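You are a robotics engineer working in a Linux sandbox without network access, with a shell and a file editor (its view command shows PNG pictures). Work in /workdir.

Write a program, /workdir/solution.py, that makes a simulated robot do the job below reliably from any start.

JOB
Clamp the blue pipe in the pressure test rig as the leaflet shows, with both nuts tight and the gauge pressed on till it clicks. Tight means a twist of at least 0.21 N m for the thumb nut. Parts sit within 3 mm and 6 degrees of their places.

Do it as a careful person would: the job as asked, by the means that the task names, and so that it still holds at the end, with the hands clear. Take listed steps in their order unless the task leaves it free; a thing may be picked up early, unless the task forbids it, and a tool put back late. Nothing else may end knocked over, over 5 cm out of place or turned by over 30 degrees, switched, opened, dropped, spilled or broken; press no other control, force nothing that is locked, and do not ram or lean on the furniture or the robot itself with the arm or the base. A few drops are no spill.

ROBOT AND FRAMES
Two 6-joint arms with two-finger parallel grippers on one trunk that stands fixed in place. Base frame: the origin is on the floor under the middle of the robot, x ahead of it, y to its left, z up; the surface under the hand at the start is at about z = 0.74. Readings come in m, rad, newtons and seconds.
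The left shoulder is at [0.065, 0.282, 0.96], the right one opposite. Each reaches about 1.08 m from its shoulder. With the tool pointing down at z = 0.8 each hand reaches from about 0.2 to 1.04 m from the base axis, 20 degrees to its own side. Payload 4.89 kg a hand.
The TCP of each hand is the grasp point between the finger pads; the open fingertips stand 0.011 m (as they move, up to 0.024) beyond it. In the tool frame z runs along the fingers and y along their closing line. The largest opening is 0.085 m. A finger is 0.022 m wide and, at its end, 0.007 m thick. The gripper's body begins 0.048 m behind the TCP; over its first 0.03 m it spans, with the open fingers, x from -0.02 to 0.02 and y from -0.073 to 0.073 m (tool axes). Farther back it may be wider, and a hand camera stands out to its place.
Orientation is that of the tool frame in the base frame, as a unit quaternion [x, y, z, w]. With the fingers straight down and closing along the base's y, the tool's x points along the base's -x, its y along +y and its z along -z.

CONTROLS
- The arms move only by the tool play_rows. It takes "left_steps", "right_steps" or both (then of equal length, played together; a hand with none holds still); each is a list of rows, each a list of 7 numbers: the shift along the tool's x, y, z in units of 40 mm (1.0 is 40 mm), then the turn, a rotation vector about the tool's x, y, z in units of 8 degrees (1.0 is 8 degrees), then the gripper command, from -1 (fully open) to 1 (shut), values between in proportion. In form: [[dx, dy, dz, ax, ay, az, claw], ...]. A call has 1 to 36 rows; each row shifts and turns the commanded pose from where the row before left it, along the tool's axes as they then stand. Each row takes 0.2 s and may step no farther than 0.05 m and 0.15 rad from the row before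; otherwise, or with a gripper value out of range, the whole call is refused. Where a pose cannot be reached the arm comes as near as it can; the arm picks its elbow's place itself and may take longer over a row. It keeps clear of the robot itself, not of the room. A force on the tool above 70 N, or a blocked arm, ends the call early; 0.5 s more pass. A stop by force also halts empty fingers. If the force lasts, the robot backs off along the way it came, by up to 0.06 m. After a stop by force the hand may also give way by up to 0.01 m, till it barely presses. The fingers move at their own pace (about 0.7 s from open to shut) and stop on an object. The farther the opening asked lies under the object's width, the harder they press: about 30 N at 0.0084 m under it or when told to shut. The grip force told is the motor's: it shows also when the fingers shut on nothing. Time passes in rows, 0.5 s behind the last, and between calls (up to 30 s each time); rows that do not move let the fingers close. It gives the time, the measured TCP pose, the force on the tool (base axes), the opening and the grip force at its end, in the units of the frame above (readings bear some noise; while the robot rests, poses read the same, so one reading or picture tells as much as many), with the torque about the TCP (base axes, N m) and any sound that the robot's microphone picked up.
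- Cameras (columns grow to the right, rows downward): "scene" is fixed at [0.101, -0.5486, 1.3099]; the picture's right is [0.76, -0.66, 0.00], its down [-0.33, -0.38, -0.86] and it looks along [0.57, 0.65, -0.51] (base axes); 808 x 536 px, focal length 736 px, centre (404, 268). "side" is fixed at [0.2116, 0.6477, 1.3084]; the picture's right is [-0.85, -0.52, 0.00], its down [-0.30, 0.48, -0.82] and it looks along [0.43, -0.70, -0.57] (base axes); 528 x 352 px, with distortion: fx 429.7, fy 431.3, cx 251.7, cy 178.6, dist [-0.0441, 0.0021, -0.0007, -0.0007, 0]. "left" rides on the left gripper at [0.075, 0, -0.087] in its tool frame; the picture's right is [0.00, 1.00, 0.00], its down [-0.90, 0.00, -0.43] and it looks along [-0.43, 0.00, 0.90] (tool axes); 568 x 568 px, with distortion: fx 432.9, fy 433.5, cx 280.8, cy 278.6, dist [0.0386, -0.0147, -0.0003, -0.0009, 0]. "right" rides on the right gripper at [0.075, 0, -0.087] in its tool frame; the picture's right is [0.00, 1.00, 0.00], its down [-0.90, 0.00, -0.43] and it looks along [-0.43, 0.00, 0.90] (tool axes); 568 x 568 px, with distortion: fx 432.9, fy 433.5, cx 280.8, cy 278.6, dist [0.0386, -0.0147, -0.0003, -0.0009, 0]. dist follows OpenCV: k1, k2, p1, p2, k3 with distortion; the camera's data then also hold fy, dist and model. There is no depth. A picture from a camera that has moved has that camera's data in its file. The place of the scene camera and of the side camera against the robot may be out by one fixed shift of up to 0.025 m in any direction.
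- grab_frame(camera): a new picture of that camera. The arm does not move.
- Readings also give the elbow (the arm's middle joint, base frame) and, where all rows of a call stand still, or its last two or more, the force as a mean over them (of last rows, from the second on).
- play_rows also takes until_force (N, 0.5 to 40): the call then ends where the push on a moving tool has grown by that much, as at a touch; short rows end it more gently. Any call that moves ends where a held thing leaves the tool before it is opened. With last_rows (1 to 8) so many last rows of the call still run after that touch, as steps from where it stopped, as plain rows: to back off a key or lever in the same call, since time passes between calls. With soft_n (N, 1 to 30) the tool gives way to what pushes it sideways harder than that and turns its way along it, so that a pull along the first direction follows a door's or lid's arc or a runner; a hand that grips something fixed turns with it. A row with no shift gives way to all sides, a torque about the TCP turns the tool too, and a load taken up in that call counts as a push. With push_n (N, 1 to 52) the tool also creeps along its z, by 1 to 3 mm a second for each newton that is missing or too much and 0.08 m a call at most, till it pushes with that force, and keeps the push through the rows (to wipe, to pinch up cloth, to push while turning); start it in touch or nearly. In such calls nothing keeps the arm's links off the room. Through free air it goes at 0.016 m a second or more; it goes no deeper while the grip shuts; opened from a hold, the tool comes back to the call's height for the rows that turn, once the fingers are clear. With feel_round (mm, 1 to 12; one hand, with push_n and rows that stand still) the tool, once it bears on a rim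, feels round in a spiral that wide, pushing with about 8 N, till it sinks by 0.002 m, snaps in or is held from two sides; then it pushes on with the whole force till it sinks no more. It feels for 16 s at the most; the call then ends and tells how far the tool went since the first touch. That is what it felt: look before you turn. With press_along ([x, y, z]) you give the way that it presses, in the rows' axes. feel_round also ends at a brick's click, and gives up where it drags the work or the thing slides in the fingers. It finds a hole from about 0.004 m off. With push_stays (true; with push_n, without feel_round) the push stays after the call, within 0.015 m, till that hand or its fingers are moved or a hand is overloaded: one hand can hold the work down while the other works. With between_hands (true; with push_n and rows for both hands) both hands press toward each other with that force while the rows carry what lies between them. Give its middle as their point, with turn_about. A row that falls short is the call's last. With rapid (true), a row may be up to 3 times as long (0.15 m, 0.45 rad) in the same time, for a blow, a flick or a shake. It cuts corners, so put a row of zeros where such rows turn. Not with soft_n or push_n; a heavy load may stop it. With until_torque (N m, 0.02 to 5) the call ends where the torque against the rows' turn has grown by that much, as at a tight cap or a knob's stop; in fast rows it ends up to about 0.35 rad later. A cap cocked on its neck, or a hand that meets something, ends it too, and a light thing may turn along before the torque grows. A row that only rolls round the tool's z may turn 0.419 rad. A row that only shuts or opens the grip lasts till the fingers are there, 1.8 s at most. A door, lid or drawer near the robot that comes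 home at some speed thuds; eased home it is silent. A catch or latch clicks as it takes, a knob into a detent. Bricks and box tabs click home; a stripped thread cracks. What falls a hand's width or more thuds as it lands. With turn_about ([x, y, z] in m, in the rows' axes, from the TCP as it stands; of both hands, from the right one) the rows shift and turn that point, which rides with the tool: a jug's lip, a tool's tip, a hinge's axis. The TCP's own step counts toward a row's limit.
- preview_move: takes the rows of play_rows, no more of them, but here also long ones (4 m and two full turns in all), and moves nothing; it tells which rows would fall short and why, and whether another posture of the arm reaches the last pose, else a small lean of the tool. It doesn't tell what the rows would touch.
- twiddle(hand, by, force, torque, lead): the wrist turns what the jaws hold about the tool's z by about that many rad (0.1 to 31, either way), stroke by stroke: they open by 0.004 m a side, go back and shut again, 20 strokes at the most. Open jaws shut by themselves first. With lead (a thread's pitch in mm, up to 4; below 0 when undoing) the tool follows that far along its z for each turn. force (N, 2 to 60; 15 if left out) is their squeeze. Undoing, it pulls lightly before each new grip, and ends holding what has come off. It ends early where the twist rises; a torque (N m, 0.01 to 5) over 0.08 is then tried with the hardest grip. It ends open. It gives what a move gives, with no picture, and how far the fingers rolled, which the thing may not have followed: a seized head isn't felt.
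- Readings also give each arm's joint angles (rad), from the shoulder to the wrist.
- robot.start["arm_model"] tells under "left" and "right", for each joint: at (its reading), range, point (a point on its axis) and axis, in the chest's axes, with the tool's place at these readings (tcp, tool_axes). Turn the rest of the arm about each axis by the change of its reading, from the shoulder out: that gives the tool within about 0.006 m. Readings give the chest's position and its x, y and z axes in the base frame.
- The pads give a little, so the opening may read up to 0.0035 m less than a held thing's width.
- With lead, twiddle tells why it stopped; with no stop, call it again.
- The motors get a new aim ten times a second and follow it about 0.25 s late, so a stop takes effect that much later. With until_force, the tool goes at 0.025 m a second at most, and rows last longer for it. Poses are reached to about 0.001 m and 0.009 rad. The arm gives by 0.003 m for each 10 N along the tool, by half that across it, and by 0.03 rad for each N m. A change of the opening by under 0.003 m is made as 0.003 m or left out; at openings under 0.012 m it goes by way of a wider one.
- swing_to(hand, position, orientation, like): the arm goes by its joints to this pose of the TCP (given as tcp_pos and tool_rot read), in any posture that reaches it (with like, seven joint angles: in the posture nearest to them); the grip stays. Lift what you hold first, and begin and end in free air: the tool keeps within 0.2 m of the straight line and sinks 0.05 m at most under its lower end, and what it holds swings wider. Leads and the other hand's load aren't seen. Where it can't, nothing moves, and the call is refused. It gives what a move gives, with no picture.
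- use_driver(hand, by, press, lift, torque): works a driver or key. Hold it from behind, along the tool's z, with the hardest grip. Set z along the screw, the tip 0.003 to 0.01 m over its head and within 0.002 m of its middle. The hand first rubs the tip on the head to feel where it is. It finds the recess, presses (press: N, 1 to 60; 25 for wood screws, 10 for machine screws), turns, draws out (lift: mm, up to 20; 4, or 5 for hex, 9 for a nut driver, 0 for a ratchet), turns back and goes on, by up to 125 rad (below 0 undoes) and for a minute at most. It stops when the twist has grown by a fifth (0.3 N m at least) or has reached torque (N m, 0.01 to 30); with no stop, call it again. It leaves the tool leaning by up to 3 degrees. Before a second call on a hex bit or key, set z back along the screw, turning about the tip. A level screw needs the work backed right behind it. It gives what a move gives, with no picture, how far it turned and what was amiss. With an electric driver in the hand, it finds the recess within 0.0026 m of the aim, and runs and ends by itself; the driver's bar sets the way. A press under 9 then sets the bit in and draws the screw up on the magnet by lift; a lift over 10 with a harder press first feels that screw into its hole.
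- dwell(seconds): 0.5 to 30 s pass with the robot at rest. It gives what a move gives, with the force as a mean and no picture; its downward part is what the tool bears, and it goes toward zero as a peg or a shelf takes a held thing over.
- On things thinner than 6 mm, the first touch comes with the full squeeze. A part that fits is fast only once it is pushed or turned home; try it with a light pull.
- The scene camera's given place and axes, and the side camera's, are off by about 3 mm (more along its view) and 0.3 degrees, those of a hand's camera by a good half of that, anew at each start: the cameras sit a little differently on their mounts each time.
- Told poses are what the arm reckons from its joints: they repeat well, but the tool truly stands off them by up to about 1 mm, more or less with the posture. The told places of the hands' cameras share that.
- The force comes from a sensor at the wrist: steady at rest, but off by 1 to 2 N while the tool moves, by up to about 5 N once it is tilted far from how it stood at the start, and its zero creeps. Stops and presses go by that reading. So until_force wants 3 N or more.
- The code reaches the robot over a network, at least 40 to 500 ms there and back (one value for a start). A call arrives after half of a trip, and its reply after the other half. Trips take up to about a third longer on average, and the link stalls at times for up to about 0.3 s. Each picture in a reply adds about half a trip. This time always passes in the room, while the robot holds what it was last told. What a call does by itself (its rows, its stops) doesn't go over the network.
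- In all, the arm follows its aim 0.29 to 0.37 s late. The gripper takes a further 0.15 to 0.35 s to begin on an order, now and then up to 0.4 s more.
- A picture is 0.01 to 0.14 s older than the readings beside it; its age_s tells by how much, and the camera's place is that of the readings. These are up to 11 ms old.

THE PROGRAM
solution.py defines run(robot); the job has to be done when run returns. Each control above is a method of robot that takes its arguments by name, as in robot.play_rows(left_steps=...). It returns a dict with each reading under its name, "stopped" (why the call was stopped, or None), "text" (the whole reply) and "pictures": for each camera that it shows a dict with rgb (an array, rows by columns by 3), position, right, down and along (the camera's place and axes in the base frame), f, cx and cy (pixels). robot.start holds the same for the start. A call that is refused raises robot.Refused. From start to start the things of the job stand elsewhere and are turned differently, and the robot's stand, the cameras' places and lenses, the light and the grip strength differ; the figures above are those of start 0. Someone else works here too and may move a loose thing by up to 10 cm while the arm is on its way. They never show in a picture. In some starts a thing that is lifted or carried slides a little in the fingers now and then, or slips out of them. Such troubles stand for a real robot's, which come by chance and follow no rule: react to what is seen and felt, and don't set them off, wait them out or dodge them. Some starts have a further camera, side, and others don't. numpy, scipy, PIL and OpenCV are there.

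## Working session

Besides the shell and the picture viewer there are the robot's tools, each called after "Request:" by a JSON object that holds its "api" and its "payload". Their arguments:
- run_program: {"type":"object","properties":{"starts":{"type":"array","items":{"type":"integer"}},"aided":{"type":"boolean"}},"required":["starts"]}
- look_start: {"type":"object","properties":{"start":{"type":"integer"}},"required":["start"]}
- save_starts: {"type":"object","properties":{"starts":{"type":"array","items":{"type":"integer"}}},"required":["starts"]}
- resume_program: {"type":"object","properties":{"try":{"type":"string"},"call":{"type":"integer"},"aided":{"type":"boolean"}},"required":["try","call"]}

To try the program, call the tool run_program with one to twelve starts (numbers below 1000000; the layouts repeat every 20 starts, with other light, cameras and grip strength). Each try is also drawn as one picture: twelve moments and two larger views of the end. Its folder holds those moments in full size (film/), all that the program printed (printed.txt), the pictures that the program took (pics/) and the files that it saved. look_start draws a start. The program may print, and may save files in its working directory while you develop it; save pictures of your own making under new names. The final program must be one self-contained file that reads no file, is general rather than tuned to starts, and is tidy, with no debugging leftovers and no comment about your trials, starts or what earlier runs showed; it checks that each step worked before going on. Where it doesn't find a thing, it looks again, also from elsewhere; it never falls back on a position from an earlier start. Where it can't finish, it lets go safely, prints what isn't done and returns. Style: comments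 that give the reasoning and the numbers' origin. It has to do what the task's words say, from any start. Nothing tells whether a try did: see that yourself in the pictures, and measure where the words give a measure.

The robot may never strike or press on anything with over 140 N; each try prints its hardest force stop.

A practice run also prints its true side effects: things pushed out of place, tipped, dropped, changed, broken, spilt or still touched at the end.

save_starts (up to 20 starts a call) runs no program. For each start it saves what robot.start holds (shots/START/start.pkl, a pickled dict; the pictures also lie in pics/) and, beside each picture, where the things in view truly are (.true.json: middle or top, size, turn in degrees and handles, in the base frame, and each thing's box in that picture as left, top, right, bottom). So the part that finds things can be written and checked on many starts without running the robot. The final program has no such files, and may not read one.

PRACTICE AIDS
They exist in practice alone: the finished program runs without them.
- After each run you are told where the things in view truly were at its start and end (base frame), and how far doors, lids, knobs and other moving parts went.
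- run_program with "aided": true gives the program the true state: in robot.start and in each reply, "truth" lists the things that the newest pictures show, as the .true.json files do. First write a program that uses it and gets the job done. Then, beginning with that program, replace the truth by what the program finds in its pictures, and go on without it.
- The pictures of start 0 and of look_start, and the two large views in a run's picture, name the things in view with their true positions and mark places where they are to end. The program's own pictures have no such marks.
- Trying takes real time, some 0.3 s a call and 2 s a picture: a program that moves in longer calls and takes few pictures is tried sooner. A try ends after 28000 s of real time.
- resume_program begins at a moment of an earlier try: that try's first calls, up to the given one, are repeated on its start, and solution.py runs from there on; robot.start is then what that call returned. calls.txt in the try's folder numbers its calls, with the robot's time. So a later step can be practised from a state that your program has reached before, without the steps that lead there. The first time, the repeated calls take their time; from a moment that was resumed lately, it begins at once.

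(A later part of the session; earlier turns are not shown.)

```bash
cd /workdir; cat src/d_hand.py src/e_grips.py
```

```text
# The hand's frame here is the tool frame stood upright: z up the fingers, x away from the camera.
UPRIGHT = np.diag([-1.0, 1.0, -1.0])
WIDEST = 0.085
PAD_GIVE = 0.004  # the opening reads up to 3.5 mm less than what is held
MOST_ROLL = 2.8  # the last joint ends at 3.05 rad either way


def hand_boxes(opening):
    """The hand as boxes (back, front, half width, underside), from the robot's data and its pictures:
    fingers, lower and upper links, body, cable bracket, camera and the camera's arm."""
    half, tip = opening / 2 / MM, -fingertip(opening) / MM
    return MM * np.array([(-11, 11, half + 8, tip), (-14, 14, half + 15, tip + 22), (-20, 20, half + 24, 20),
                          (-20, 20, 63 + half / 4, 40), (28, 53, 16, 83), (-98, -62, 13, 82), (-62, -30, 6, 95)])


class Hand:
    """One arm, driven in poses of the base frame."""

    def __init__(self, robot, side):
        self.robot, self.side = robot, side
        self.sign = 1 if side == "left" else -1
        self.shoulder = np.array(robot.start["chest position"]) + robot.start["arm_model"][side]["point"][0]
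        self.reply = robot.start
        self.aim = self.measured()
        self.opening = min(WIDEST, self.read("grip_width"))
        # The camera as the robot's data give it: 75 mm out, 87 mm up, looking 25.5 degrees inward. Refined by sight.
        self.mount = pose((-0.075, 0, 0.087), 0, np.radians(180 - 25.5)) @ pose(yaw=np.pi / 2)
        self.calibrated = False
        self.load, self.load_width = None, 0.0  # the held thing, posed in the hand's frame
        self.heard = ""

    def read(self, name):
        return self.reply[f"{self.side}_{name}"]

    def measured(self):
        frame = pose(self.read("tcp_pos"))
        frame[:3, :3] = Rotation.from_quat(self.read("tool_rot")).as_matrix() @ UPRIGHT
        return frame

    def holds(self):
        """Whether the load is still between the fingers."""
        return self.read("grip_width") > self.load_width - PAD_GIVE

    def held(self, frame):
        """The load as it would stand with the hand at this pose."""
        return self.load.at(frame @ self.load.frame)

    def heading(self, at):
        """Direction of the arm's plane when the wrist is at this place, 0.133 m to its inner side."""
        x, y = at[:2] - self.shoulder[:2]
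        return np.arctan2(y, x) + self.sign * np.arcsin(min(1, 0.133 / np.hypot(x, y)))

    def wrist(self, frame):
        """The wrist's joints by the arm's model: 0.242 m up the tool, then 0.1 m back, then 0.133 m aside."""
        centre = frame[:3, 3] + 0.242 * frame[:3, 2]
        aside = pose(yaw=self.heading(centre))[:3, 1]
        back = np.cross(frame[:3, 2], aside)
        second = centre + 0.1 * back / np.linalg.norm(back)
        return np.array([centre, second, second + self.sign * 0.133 * aside])

    def spare_reach(self, frame):
        """What is left of the 0.817 m of upper arm and forearm."""
        return 0.817 - np.linalg.norm(self.wrist(frame)[2] - self.shoulder)

    def roll(self, frame):
        """How far the last joint is rolled from its middle."""
        centre, second, _ = self.wrist(frame)
        x, y, _ = (second - centre) @ frame[:3, :3]
        return np.arctan2(y, -x)

    def facing(self, at, roll=0.0):
        """The upright pose at a place with this roll."""
        return pose(at, self.heading(np.asarray(at)) + roll)

    def within_reach(self, frame, spare=0.012):
        """The pose, drawn towards the shoulder till the elbow keeps a slight bend."""
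        inward = (self.shoulder - frame[:3, 3]) * (1, 1, 0)
        for _ in range(100):
            if self.spare_reach(frame) > spare:
                break
            frame = shifted(frame, 0.004 * inward / np.linalg.norm(inward))
        return frame

    def clearance(self, frame, opening, points):
        """Least distance between these points and the hand, coming along its fingers, or its wrist.

        The flange is 0.038 m in radius and begins 0.085 m up; the wrist's joints count as balls of 0.065 m."""
        x, y, z = carry(np.linalg.inv(frame), points).T
        back, front, side, under = hand_boxes(opening).T[:, :, None]
        boxes = sum(np.maximum(0, gap) ** 2 for gap in (np.maximum(back - x, x - front), abs(y) - side, under - z))
        flange = np.maximum(0, np.hypot(x, y) - 0.038) ** 2 + np.maximum(0, 0.085 - z) ** 2
        joints = np.linalg.norm(points[:, None] - self.wrist(frame), axis=2) - 0.065
        return min(np.sqrt(min(boxes.min(), flange.min())), joints.min())

    def lowest(self, frame, opening):
        """Height of the lowest corner of the hand or its wrist."""
        back, front, side, under = hand_boxes(opening).T
        x, y, z, height = frame[2]
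        boxes = height + np.minimum(x * back, x * front) - abs(y) * side + z * under
        return min(boxes.min(), height + 0.085 * z - 0.038 * np.hypot(x, y), self.wrist(frame)[:, 2].min() - 0.065)

    def path(self, goal, step):
        """Poses from the aim to the goal, just under a row's 0.15 rad apart at most.

        The roll goes round by the joint's middle, never by its end."""
        ends = (self.aim, goal)
        yaws = [self.heading(end[:3, 3]) + self.roll(end) for end in ends]
        first, last = (Rotation.from_matrix((pose(yaw=-yaw) @ end)[:3, :3]) for yaw, end in zip(yaws, ends))
        lean = (first.inv() * last).as_rotvec()
        way = goal[:3, 3] - self.aim[:3, 3]
        turn = abs(yaws[1] - yaws[0]) + np.linalg.norm(lean)
        poses = []
        for share in np.linspace(0, 1, 2 + int(max(np.linalg.norm(way) / step, turn / 0.14))):
            frame = pose(self.aim[:3, 3] + share * way, yaws[0] + share * (yaws[1] - yaws[0]))
            frame[:3, :3] = frame[:3, :3] @ (first * Rotation.from_rotvec(share * lean)).as_matrix()
            poses.append(frame)
        return poses

    def _call(self, control, **arguments):
        try:
            self.reply = getattr(self.robot, control)(**arguments)
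        except self.robot.Refused as refusal:
            raise Mishap(f"{control} was refused: {refusal}") from None
        self.heard += " ".join(line for line in self.reply["text"].split("\n") if line.startswith("heard"))

    def _play(self, rows, **options):
        claw = float(np.clip(1 - 2 * self.opening / WIDEST, -1, 1))
        self._call("play_rows", **{f"{self.side}_steps": [[*map(float, row), claw] for row in rows]}, **options)

    def move(self, goal, step=0.04, rest=0, **options):
        """Go straight to a pose, `step` m a row, with `rest` still rows after. Tells whether it got there."""
        poses = self.path(goal, step)
        rows = []
        for before, after in zip(poses, poses[1:]):
            change = np.linalg.inv(before) @ after
            turn = Rotation.from_matrix(change[:3, :3]).as_rotvec(degrees=True)
            rows.append([*(UPRIGHT @ change[:3, 3] / 0.04), *(UPRIGHT @ turn / 8)])  # in the rows' own units
        rows += [[0] * 6] * rest
        arrived = True
        while rows and arrived:
            self._play(rows[:36], **options)
            rows, arrived = rows[36:], not self.reply["stopped"] and "out of reach" not in self.reply["text"]
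        if arrived:
            self.aim = self.measured() if "push_n" in options else goal
        else:
            self._note_stop(poses[0], goal)
        if self.load and not self.holds():
            raise Mishap(f"the {self.load.kind} has slipped")
        return arrived

    def _note_stop(self, start, goal):
        """After a touch the robot's aim stays on the line, as far as the tool got; else it is where the tool is."""
        self.aim = self.measured()
        if "on the row's line" in self.reply["text"] and np.allclose(start[:3, :3], goal[:3, :3], atol=0.002):
            way = goal[:3, 3] - start[:3, 3]
            self.aim = shifted(start, way * ((self.aim[:3, 3] - start[:3, 3]) @ way) / (way @ way))

    def go(self, goal, **options):
        """Move through what should be free air; more gently with a load."""
        while not self.move(goal, **{"step": 0.025 if self.load else 0.04, **options}):
            why = (self.reply["stopped"] or "out of reach").split(": ")[-1].split(";")[0]
            # Fingertips that have pressed on something count to the robot as holding it.
            if self.load or "left the tool" not in why:
                raise Mishap(f"the {self.side} arm was stopped: {why}")

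    def take_bearings(self):
        """Rows count from the robot's own aim, which a stop leaves a little off the one kept here.

        At rest in free air the tool is within a millimetre of that aim, so go half way to where it is."""
        now = self.measured()
        turn = Rotation.from_matrix(now[:3, :3] @ self.aim[:3, :3].T).as_rotvec()
        self.aim = twisted(self.aim, 0.5 * np.r_[(now - self.aim)[:3, 3], turn])

    def settle(self, goal):
        """Come down to a pose in free air closely. Joint friction leaves up to 1 mm; most of
        that is taken out on the last 4 mm down, in which the joints keep their way of turning."""
        point = self.load.frame[:3, 3] if self.load else np.zeros(3)
        for rise in (4, 2, 0):
            self.go(shifted(goal, (0, 0, rise * MM)), step=0.015)
            error = carry(self.measured(), point) - carry(self.aim, point)
            if rise and np.hypot(*error[:2]) > 0.4 * MM:
                self.aim = shifted(self.aim, 0.7 * error)

    def grip(self, opening):
        self.opening = opening
        self._play([[0] * 6])
        return self.read("grip_width")

    def force(self):
        """The force on the tool, as a mean over three still rows."""
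        self._play([[0] * 6] * 3)
        return np.array(self.read("mean force"))

    def twiddle(self, **options):
        """Turn what is between the fingers. Gives the angle and whether the torque asked was reached."""
        self._call("twiddle", hand=self.side, **options)
        self.aim, self.opening = self.measured(), self.read("grip_width")
        stopped = self.reply["stopped"]
        if stopped and "twist" not in stopped:
            raise Mishap(stopped)
        return self.reply["fingers rolled"], bool(stopped)

    def look(self):
        picture = self.robot.grab_frame(camera=self.side)["pictures"][self.side]
        return View(picture, self, self.measured(), self.read("grip_width"))


# How each part is handled, in mm; the numbers follow from the shapes and from the fingertips' reach.
#   grip: the TCP over the foot in an upright grip; width: what is then held; opening: what the fingers come down with
#   waist, girth: height and width at which a fallen part is taken
#   entry, released, seated: the foot over the table as the part meets the rig, as it is let go and as it sits
#   push: the force (N) at which lowering ends, well over the sensor's 2 N of error and far under what moves the rig
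# The ring is let go on the spigot's top, where the inner finger has to stop, and slides the rest of the way.
Part = namedtuple("Part", "grip width opening waist girth entry released seated push")
PARTS = {
    "ring": Part(28.4, 8.5, 22, 5, 54, 46, 42, 18, 6),
    "pipe": Part(100, 48.5, 75, 80, 49, 46, 28, 28, 12),
    "plug": Part(53.5, 9.6, 40, 19, 54, 138, 124, 124, 10),
    "bar": Part(26, 36, 60, 6, 36, 180, 148, 148, 8),
    "nut": Part(28.5, 27.5, 55, 10, 27.5, 180, 167, 167, 5),
    "gauge": Part(49, 49.5, 75, 39, 49.5, 176, 162, 162, 8),
}
RING_WALL = np.array([0, 21.8, 5]) * MM  # where the TCP stands as a flat finger inside and one outside pinch the ring
# Camera down, the camera would meet the table beyond 42 degrees; camera up, the wrist beyond 55.
PITCHES = np.radians([0, -15, 15, -30, 30, -36, 42, -42, 48, 55])
TURNS = np.radians(np.arange(0, 360, 15))

# `hold` is the hand's pose in the thing's frame, once the pads have swung the thing by `skew`.
# The widths (m) are to come with, to ask for and to expect; `bonus` (m) is what the grip is worth in room.
Grip = namedtuple("Grip", "thing hold opening asked width bonus skew", defaults=[np.eye(4)])


def upright_grips(thing):
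    """Grips along the part's own axis, in which it can go straight on to the rig. The ring is pinched by its wall."""
    part = PARTS[thing.kind]
    hold = pose((0, RING_WALL[1] * (thing.kind == "ring"), part.grip * MM))
    if tilt_of(thing.frame) < np.radians(40):
        for turn in (0, np.pi) if thing.kind == "bar" else TURNS:
            for opening, bonus in [(part.opening, 16), (part.width + 12, 10)]:
                yield Grip(thing.at(thing.frame @ pose(yaw=turn)), hold, opening * MM, 0, part.width * MM, bonus * MM)


def slanted_grips(thing):
    """Grips across the waist with a level closing line: pitching the hand then stands the part up or lays it down."""
    part = PARTS[thing.kind]
    # The rubber ring is held well enough when squeezed by 10 mm.
    asked, width = (44 * MM, 44 * MM) if thing.kind == "ring" else (0, part.girth * MM)
    opening = min(part.girth + 20, 80) * MM
    for way_up in (thing, thing.turned_over()) if thing.kind in TWO_WAY else (thing,):
        x, y, z = way_up.frame[2, :3]
        turns = TURNS if abs(z) > 0.99 else np.arctan2(y, x) + (0, np.pi)
        for turn in (0, np.pi) if thing.kind == "bar" else turns:
            turned = way_up.at(way_up.frame @ pose(yaw=turn))
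            for pitch in PITCHES:
                about = pose((0, 0, part.waist * MM), 0, pitch - pitch_of(turned.frame))
                # The pads reach past the waist by `bite`, and may sit off their middle to keep a corner off the table.
                for bite, off in [(12, 0), (7, 0), (4, 0), (4, 3), (4, -3), (2, 9), (2, -9)]:
                    hold = about @ pose((off * MM, 0, fingertip(width) - bite * MM))
                    yield Grip(turned, hold, opening, asked, width, (bite - abs(off)) * MM)


def wall_grips(ring):
    """Pinches of the highest stretch of wall, for a ring that hangs on the rig. The pads swing it level and square."""
    spots = [carry(ring.frame @ pose(yaw=turn), RING_WALL) for turn in TURNS]
    swivels, pitches = np.radians([[0, -15, 15, -30, 30], [0, -20, 20, -35, 35]])
    for spot, swivel, side, pitch in product(spots, swivels, (1, -1), pitches):
        lower = max(other[2] for other in spots) - spot[2]
        if lower < 4 * MM:
            x, y, _ = side * (spot - ring.middle)
            wall = RING_WALL * (1, side, 1)
            skew = np.linalg.inv(ring.frame) @ pose(spot, np.arctan2(-x, y) + swivel) @ pose(-wall)
            hold = pose(wall, 0, pitch) @ pose((0, 0, fingertip(0) - 2 * MM))
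            yield Grip(ring, hold, PARTS["ring"].opening * MM, 0, 0.01, -lower - 0.01 * abs(swivel), skew)


def merit(hand, frame, grip, points):
    """How well the hand fits at a pose, as room (m) less a little for roll and lean; -inf if it doesn't fit.

    A hand crosses the middle by 0.3 m at most, which clears the parked one, and its wrist keeps off the shoulders."""
    x, y, _ = hand.wrist(frame)[0]
    roll = abs(hand.roll(frame))
    if (hand.lowest(frame, grip.width) < TABLE + MM or hand.spare_reach(frame) < 0.015 or roll > MOST_ROLL
            or min(hand.sign * frame[1, 3], hand.sign * y) < -0.3 or x < 0.24):
        return -np.inf
    room = hand.clearance(frame, grip.opening, points)
    return min(room, 0.015) + grip.bonus - 0.002 * roll - 0.01 * tilt_of(frame) if room > 1.5 * MM else -np.inf


def resting(hand, grip, lying, points):
    """Where and how the gripped part is best set down, upright or lying; None if the hand can't.

    The place is the one with most room on the middle of the table, which both hands reach."""
    pitches = [pitch for pitch in ((np.pi / 2, -np.pi / 2) if lying else (0,))
               if PITCHES.min() - 0.05 < wrap(pitch + pitch_of(grip.hold)) < PITCHES.max() + 0.05]
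    if not pitches:
        return None
    spots = np.mgrid[0.44:0.73:0.02, -0.24:0.25:0.02].reshape(2, -1).T
    room = cKDTree(points[:, :2]).query(spots)[0]
    spot = spots[np.argmax(np.minimum(room, 0.18) - 0.1 * np.linalg.norm(spots - (0.58, 0), axis=1))]
    best = (-np.inf, None)
    for yaw in TURNS[::2]:
        thing = grip.thing.at(pose((*spot, 0), yaw, pitches[0]))
        frame = at_height(thing.frame, TABLE - thing.skin[:, 2].min())
        # Slanted fingertips can't get right down round a flat part; that may be let go 3 or 4 mm over the table.
        gap = 4 * MM * (thing.kind in ("ring", "nut"))
        score = merit(hand, shifted(frame @ grip.hold, (0, 0, gap)), grip, points)
        if lying:  # the next grip, leaning towards the part's top, has to fit too
            leaning = pose((*spot, TABLE + 0.04), yaw + np.pi * (pitches[0] < 0), np.radians(50))
            score += merit(hand, leaning, grip, points)
        best = max(best, (score, frame), key=lambda entry: entry[0])
    return best[1]
```

```bash
cd /workdir; cat src/a_geometry.py src/b_shapes.py src/f_bench.py
```

```text
"""Clamp the blue pipe in the pressure test rig.

The leaflet's order: seal ring over the spigot, pipe on the ring, end plug in the pipe, clamp bar over the two rods,
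a thumb nut on each rod and both tightened, and last the gauge pressed on to the plug's nipple till it clicks.

The fits leave about a millimetre, far less than the fixed cameras can be out by, so only the hand cameras are used.
Every thing is a few cylinders and boxes. It is spotted by its colour and then measured by laying its edges on those
in the pictures. A part is looked at before it is taken, in the fingers, and in the rig; one that was moved, has slid
or has fallen is found again, stood up or handed over if need be, and fitted as before.

Lengths are in m and angles in rad, unless a comment or the factor MM says otherwise.
"""
from collections import namedtuple
from contextlib import suppress
from functools import partial
from itertools import product

import cv2
import numpy as np
from scipy.ndimage import map_coordinates
from scipy.signal import detrend
from scipy.spatial import cKDTree
from scipy.spatial.transform import Rotation

MM = 0.001
TABLE = 0.74  # the height of the surface under the hands, as the robot's data give it


class Mishap(Exception):
    """One attempt went wrong; after a new look another may do."""


class GiveUp(Exception):
    """The job can't be finished."""


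def pose(at=(0, 0, 0), yaw=0.0, pitch=0.0):
    """A 4 x 4 pose: pitched about its y, then turned about the vertical."""
    out = np.eye(4)
    out[:3, :3] = Rotation.from_euler("ZY", [yaw, pitch]).as_matrix()
    out[:3, 3] = at
    return out


def shifted(frame, by):
    """The pose moved along the base's axes."""
    return pose(by) @ frame


def at_height(frame, z):
    return shifted(frame, (0, 0, z - frame[2, 3]))


def carry(frame, points):
    """Points given in a frame, as seen from outside it."""
    return points @ frame[:3, :3].T + frame[:3, 3]


def yaw_of(frame):
    """Heading of a frame, read from its y axis, which pitching leaves level."""
    return np.arctan2(-frame[0, 1], frame[1, 1])


def pitch_of(frame):
    """Pitch of a frame whose y axis is level."""
    return np.arctan2(-frame[2, 0], frame[2, 2])


def wrap(angle, period=2 * np.pi):
    return (angle + period / 2) % period - period / 2


def apart(a, b):
    """Level distance between two poses."""
    return np.hypot(*(a[:2, 3] - b[:2, 3]))


def tilt_of(frame):
    return np.arccos(np.clip(frame[2, 2], -1, 1))


def twisted(frame, twist):
    """The pose shifted and turned about its own origin by six numbers in the outer axes."""
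    out = shifted(frame, twist[:3])
    out[:3, :3] = Rotation.from_rotvec(twist[3:]).as_matrix() @ frame[:3, :3]
    return out


# What a surface looks like. PLAIN is the table's own grey, which bare metal shares; ANY tells nothing.
PLAIN, RED, BLUE, BRASS, DARK, WHITE, METAL, ANY = range(8)


class Solid:
    """An upright cylinder (size: its radius) or box (its half sides) with round holes (x, radius); given in mm."""

    def __init__(self, colour, low, high, size, at=(0, 0), holes=()):
        self.colour, self.low, self.high = colour, low * MM, high * MM
        self.round = np.isscalar(size)
        self.size = np.multiply(size, MM)
        self.at = np.multiply(at, MM)
        self.holes = [(x * MM, radius * MM) for x, radius in holes]

    def hit(self, eye, ray):
        """How far each ray goes till it meets the solid; infinite if it misses. Both come axis by axis."""
        x, y = eye[0] - float(self.at[0]), eye[1] - float(self.at[1])

        def slab(low, high, start, way):
            a, b = (low - start) / way, (high - start) / way
            return np.minimum(a, b), np.maximum(a, b)

        def tube(x, radius):
            square = ray[0] * ray[0] + ray[1] * ray[1]
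            middle = -(x * ray[0] + y * ray[1]) / square
            half = np.sqrt(middle * middle - (x * x + y * y - radius * radius) / square)
            return middle - half, middle + half

        with np.errstate(all="ignore"):
            spans = [slab(self.low, self.high, eye[2], ray[2])]
            if self.round:
                spans.append(tube(x, float(self.size)))
            else:
                spans += [slab(-half, half, start, way) for half, start, way in zip(self.size.tolist(), (x, y), ray)]
            enter, leave = spans[0]
            for first, last in spans[1:]:
                enter, leave = np.maximum(enter, first), np.minimum(leave, last)
            for along, radius in self.holes:
                first, last = tube(x - along, radius)
                enter = np.where((first < enter) & (enter < last), last, enter)
            return np.where((enter < leave) & (leave > 0), enter, np.inf)

    def outline(self, eye, pitch):
        """Points `pitch` apart on all edges that could show from the eye, and the edges' directions there."""
        pieces = []

        def line(start, end):
            count = max(1, int(np.linalg.norm(np.subtract(end, start)) / pitch))
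            way = np.subtract(end, start)
            pieces.append((start + np.outer((np.arange(count) + 0.5) / count, way), np.tile(way, (count, 1))))

        for along, radius in self.holes + [(0, self.size)] * self.round:
            angle = np.linspace(0, 2 * np.pi, max(12, int(2 * np.pi * radius / pitch)), endpoint=False)
            cos, sin = np.cos(angle), np.sin(angle)
            for z in (self.low, self.high):
                pieces.append((np.c_[along + radius * cos, radius * sin, z + 0 * cos], np.c_[-sin, cos, 0 * cos]))
        if self.round:
            x, y = eye[:2] - self.at
            spread = np.arccos(min(1, self.size / np.hypot(x, y)))
            corners = [self.size * np.array([np.cos(a), np.sin(a)]) for a in np.arctan2(y, x) + (-spread, spread)]
        else:
            corners = [self.size * signs for signs in [(1, 1), (1, -1), (-1, -1), (-1, 1)]]
            for k in range(4):
                for z in (self.low, self.high):
                    line((*corners[k - 1], z), (*corners[k], z))
        for corner in corners:
            line((*corner, self.low), (*corner, self.high))
        points, ways = (np.vstack(part) for part in zip(*pieces))
        return points + (*self.at, 0), ways / np.linalg.norm(ways, axis=1, keepdims=True)

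    def skin(self):
        """Points on the edges and, 12 mm apart, on a box's top and round a cylinder's side."""
        points = [self.outline(np.array([1, 0, 0]), 6 * MM)[0]]
        if self.round:
            rim = points[0][points[0][:, 2] == self.low]
            points += [rim + (0, 0, rise) for rise in np.arange(12 * MM, self.high - self.low, 12 * MM)]
        else:
            x, y = np.meshgrid(*(np.arange(-half, half, 12 * MM) for half in self.size))
            points.append(np.c_[x.ravel(), y.ravel(), np.zeros(x.size)] + (*self.at, self.high))
        return np.vstack(points)


RODS = (-47, 47)  # mm along the base plate
# Sizes in mm, measured from the things' outlines in close pictures; the odd tenths allow for rounded edges.
# The pads are the open gripper's. The leaflet, at 60 degrees to the table, is known by its plan of the finished rig.
SHAPES = {
    "pads": [Solid(DARK, -10.9, 26.4, (11, 0.5), (-0.75, y)) for y in (-43.1, 43.1)],
    "base": [Solid(BLUE, 2, 17, (74.8, 41.8)), Solid(BLUE, 0, 18, (74, 41)), Solid(ANY, 18, 46, 20),
             *(Solid(ANY, 18, 150, 4.5, (x, 0)) for x in RODS), *(Solid(METAL, 150, 179.7, 3.8, (x, 0)) for x in RODS)],
    "ring": [Solid(DARK, 0.3, 9.8, 26.8, holes=[(0, 20)])],
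    "pipe": [Solid(BLUE, 0.5, 109.6, 24.8, holes=[(0, 20.5)])],
    "plug": [Solid(METAL, 0, 14, 19.5), Solid(DARK, 14, 17.4, 27), Solid(METAL, 17.4, 22.3, 26.95),
             Solid(METAL, 22.3, 24, 24.5), Solid(BRASS, 24, 50.3, 4.7)],
    "bar": [Solid(RED, 0.9, 11.8, (63.5, 17.8), holes=[(-47, 5), (0, 6), (47, 5)])],
    "nut": [Solid(BRASS, 0, 4.3, 9, holes=[(0, 4.2)]), Solid(BRASS, 4.3, 14.5, 13.78, holes=[(0, 4.2)])],
    "gauge": [Solid(BRASS, 0, 18, 10.5), Solid(BRASS, 18, 28, 7), Solid(DARK, 28, 49.9, 24.6),
              Solid(WHITE, 49, 50, 22.6)],
    "holder": [Solid(DARK, 0, 8, 30), Solid(ANY, 8, 22, 4.5)],
    "leaflet": [Solid(ANY, -3, -0.3, (153, 210), (104, 134)), Solid(METAL, -1, -0.2, (38, 65)),
                Solid(BLUE, -1, -0.1, (34, 60.5)), Solid(RED, -1, 0, (14.5, 51)), Solid(DARK, -1, 0.1, 20),
                *(Solid(BRASS, -1, 0.1, 10.5, (0, y)) for y in (-38, 38))],
}
# The colours by which a thing is spotted, and the height and rough radius (mm) of the patch that has them.
MARKS = dict(base=([BLUE], 15, 65), leaflet=([BLUE], 0, 45), bar=([RED], 6, 38), pipe=([BLUE], 55, 35),
             gauge=([DARK, WHITE], 39, 24), holder=([DARK], 5, 30), ring=([DARK], 5, 20), plug=([BRASS], 38, 7),
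             nut=([BRASS], 9, 14))
TWO_WAY = ("ring", "pipe", "bar")  # the same either way up
SKINS = {kind: np.vstack([(0, 0, 0)] + [solid.skin() for solid in solids]) for kind, solids in SHAPES.items()}


def cast(solids, frames, eye, rays):
    """Depth and colour of what each ray meets, for a stack of poses of the solids."""
    turns = frames[:, :3, :3].astype(np.float32)
    start = np.einsum("kji,kj->ik", turns, (eye - frames[:, :3, 3]).astype(np.float32))[:, :, None]
    ways = [turns[:, :, axis] @ rays.T.astype(np.float32) for axis in range(3)]
    depth = np.full(ways[0].shape, np.inf, np.float32)
    colour = np.full(depth.shape, PLAIN, np.int8)
    for solid in solids:
        reach = solid.hit(start, ways)
        colour[reach < depth] = solid.colour
        depth = np.minimum(depth, reach)
    return depth, colour


def fingertip(opening):
    """How far the fingertips stand beyond the TCP: from 11 mm when open to 24 mm when shut, on 57 mm links."""
    return 0.0246 - 0.057 * (1 - np.sqrt(1 - ((opening / 2 - 0.0055) / 0.057) ** 2))


def fingers(opening):
    """Boxes in the hand's frame that cover, with a margin, what the hand hides from its camera."""
    half, tip = opening / 2 / MM, -fingertip(opening) / MM
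    solids = [Solid(ANY, 60, 80, (22, 60))]
    for depth, inner, outer, low, high in [(12.5, half - 1, half + 9, tip - 1.5, tip + 40),
                                           (14, half, half + 16, tip + 20, tip + 50),
                                           (20, 0.7 * half, half + 22, tip + 42, 65),
                                           (18, half + 15, 0.8 * half + 45, tip + 48, 65)]:
        middle = (inner + outer) / 2
        solids += [Solid(ANY, low, high, (depth, outer - middle), (0, y)) for y in (-middle, middle)]
    return solids


class Thing:
    """A shape at a pose. Its frame lies at the middle of its foot."""

    def __init__(self, kind, frame):
        self.kind, self.frame, self.solids = kind, frame, SHAPES[kind]

    def at(self, frame):
        return Thing(self.kind, frame)

    @property
    def skin(self):
        return carry(self.frame, SKINS[self.kind])

    @property
    def middle(self):
        return carry(self.frame, np.array([0, 0, SKINS[self.kind][:, 2].max() / 2]))

    def turned_over(self):
        return self.at(self.frame @ pose((0, 0, SKINS[self.kind][:, 2].max()), pitch=np.pi))



def skin_of(things):
    return np.vstack([np.zeros((0, 3))] + [thing.skin for thing in things])



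RIG_TOP = TABLE + 0.18  # the rods' ends
# Big, boldly coloured things are looked for first, so that their patches can't pass for smaller ones.
NAMES = ["base", "leaflet", "bar", "pipe", "gauge", "holder", "ring", "plug", "nut 1", "nut 2"]
# From 0.36 m up a picture covers about 0.35 by 0.55 m; these places cover all that the hands reach.
LOOKOUTS = [(x, y) for x in (0.32, 0.55, 0.76) for y in (-0.56, -0.2, 0.2, 0.56)]
# Qualities of a match. A thing in plain view has 0.6 or more, a wrong shape stays under the first,
# and under the last there is nothing of the kind.
SURE, LIKELY, FAINT = 0.4, 0.35, 0.25


def kind_of(name):
    return name.split()[0]


class Bench:
    """What stands on the table, as the hand cameras have seen it, and how the hands get about over it."""

    def __init__(self, robot):
        self.hands = [Hand(robot, "left"), Hand(robot, "right")]
        self.active = None
        self.things = {}  # on their own, in the base frame
        self.fitted = {}  # in the rig, in its frame

    def others(self, name=None):
        known = dict(self.things)
        if "base" in known:
            known.update({key: part.at(known["base"].frame @ part.frame) for key, part in self.fitted.items()})
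        return [thing for key, thing in known.items() if key != name]

    def points(self, name=None):
        return skin_of(self.others(name))

    @property
    def back(self):
        """How far out a hand may go. The leaflet's stand keeps the middle of its face 0.155 m or more from the wall,
        and the camera sticks out from the hand by 0.1 m."""
        if "leaflet" not in self.things:
            return np.inf
        depths = self.things["leaflet"].skin[:, 0]
        return (depths.min() + depths.max()) / 2 + 0.045

    def travel(self, hand, goal):
        """Up, across and down, with the hand and its load 20 mm over the rig and over all else near the way."""
        ends = (hand.aim, goal)
        hang = max(end[2, 3] - hand.lowest(end, 0) for end in ends)
        if hand.load:
            hang = max(hang, *(end[2, 3] - hand.held(end).skin[:, 2].min() for end in ends))
        points = self.points()
        near = cKDTree(np.linspace(hand.aim[:2, 3], goal[:2, 3], 20)).query(points[:, :2])[0] < 0.1
        height = points[near, 2].max(initial=RIG_TOP) + 0.02 + hang
        for stop in [at_height(end, max(height, end[2, 3])) for end in ends] + [goal]:
            stop = hand.within_reach(stop)
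            if not np.allclose(stop, hand.aim, atol=0.005):
                # A slanted hand that turns swings its wrist outward, maybe farther than it is at either end.
                farthest = min(hand.path(stop, 0.04), key=hand.spare_reach)
                if hand.spare_reach(farthest) < 0.005:
                    hand.go(hand.within_reach(farthest, 0.04))
                hand.go(stop)
                hand.take_bearings()

    def park(self, hand):
        """Out to the hand's own side, high over the table and clear of the other arm's work."""
        self.travel(hand, pose((0.45, hand.sign * 0.52, 1.08)))

    def use(self, hand):
        """Give the table to one hand. At its first use it trues up its camera on the rig."""
        if hand is not self.active:
            self.park(self.hands[hand is self.hands[0]])
            self.active = hand
        base = self.things.get("base")
        if base and not hand.calibrated and self.reach(hand, base.middle) > 0:
            # The camera's tilt is some 0.2 degrees off. Only the right one puts the rig in one place from three sides.
            views = [self.look_down(hand, base.middle, z, roll) for roll, z in [(-1.9, 1.0), (0, 0.97), (1.9, 1.0)]]
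            mounting = freedom((0.05, 0.05, 0.05), (0.2, 0.2, 0.2))
            self.things["base"] = fit(base, views, self.others("base"), spans=(8, 4, 3, 3), mounting=mounting)
            hand.calibrated = True

    @staticmethod
    def reach(hand, at):
        """Reach to spare over a place at carrying height, on the hand's own side of the table."""
        return min(hand.spare_reach(pose((*at[:2], 1.04))) - 0.015, hand.sign * at[1] + 0.3)

    def hand_for(self, at):
        """The hand at work, unless it would have to stretch for this place and the other would not."""
        hand = max(self.hands, key=lambda hand: min(self.reach(hand, at), 0.08) + 0.03 * (hand is self.active))
        self.use(hand)
        return hand

    def look_down(self, hand, at, z=0.98, roll=0.0):
        """A picture from over a place, or from as near to that as the shoulders and the walls allow."""
        self.travel(hand, hand.facing((np.clip(at[0], 0.3, self.back), np.clip(at[1], -0.6, 0.6), z), roll))
        if hand.opening < WIDEST:
            hand.grip(WIDEST)
        return hand.look()

    def survey(self):
        """Look over the table with both hands and find everything on it."""
        views = []
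        for hand in self.hands:
            self.use(hand)
            for x, z in [(0.38, 1.1), (0.56, 1.1), (0.72, 1.06)]:
                views.append(self.look_down(hand, (x, hand.sign * 0.22), z))
            # The finger pads show where the camera sits on the hand; only the links over them are left out.
            view = hand.look()
            view.fingers = [Solid(ANY, 24, 60, (20, 30), (0, y)) for y in (-60, 60)]
            fit(Thing("pads", view.frame), [view], [], FIXED, (24, 12, 6, 3, 3), freedom((2, 2, 2)))
        for name in NAMES:
            thing, score = best_of(find(kind_of(name), views, self.others()))
            if score > SURE:
                self.things[name] = thing
        for name in NAMES:
            # The leaflet and the gauge's holder matter only as things to keep clear of.
            if name not in self.things and not self.locate(name) and name not in ("leaflet", "holder"):
                raise GiveUp(f"the {name} is nowhere to be seen")

    def confirm(self, name, view):
        """Whether a picture shows the thing about where it is thought to be. Its pose is then brought up to date."""
        thing, others = self.things[name], self.others(name)
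        level = is_level(thing)
        thing = fit(thing, [view], others, ON_TABLE if level else freedom((5, 5, 1), (3, 3, 3)), (12, 6, 3, 3))
        # A fallen thing turns its sides from the light, so less of it shows.
        if quality(thing, view, others) < (LIKELY if level else FAINT):
            return False
        self.things[name] = thing
        return True

    def locate(self, name):
        """Find a thing: where it was last, then ever farther afield. Each lead gets a close look from three sides."""
        def distance(a, b):
            return np.hypot(a[0] - b[0], a[1] - b[1])

        kind, last = kind_of(name), self.things.get(name)
        leads, followed, best = [last.middle] if last else [], [], (None, FAINT)
        lookouts = sorted(LOOKOUTS, key=partial(distance, last.middle if last else (0.6, 0)))
        while (leads or lookouts) and best[1] <= SURE:
            close = bool(leads)
            at = leads.pop() if close else lookouts.pop(0)
            hand, views, seen = self.hand_for(at), [], None
            for roll in (0, 1.4, -1.4) if close else (0,):
                views.append(self.look_down(hand, at, 0.98 if close else 1.1, roll))
                if name in self.things and self.confirm(name, views[-1]):
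                    # One picture can't tell a thing that has shifted from one that is higher, so two have to agree.
                    if seen and apart(seen.frame, self.things[name].frame) < 0.003:
                        return True
                    seen = self.things[name]
            self.things.pop(name, None)
            matches = [entry for entry in find(kind, views, self.others(), fallen=kind in PARTS)
                       if entry[0].middle[0] < self.back + 0.04]
            if close:
                if last and last.frame[2, 3] > TABLE + 0.015:
                    matches.append(caught(last, views, self.others()))
                # Only what lies right under the hand has been seen from all three sides.
                best = best_of([best] + [entry for entry in matches if distance(entry[0].middle, at) < 0.06])
                followed.append(at)
            lead, score = best_of(entry for entry in matches
                                  if all(distance(entry[0].middle, other) > 0.03 for other in followed))
            if score > FAINT:
                leads.append(lead.middle)
        thing = best[0]
        if thing and name == "base" and last and thing.frame[:3, 0] @ last.frame[:3, 0] < 0:
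            thing = thing.at(thing.frame @ pose(yaw=np.pi))  # it looks the same both ways, but its rods keep their nuts
        if thing:
            self.things[name] = thing
        return bool(thing)
```

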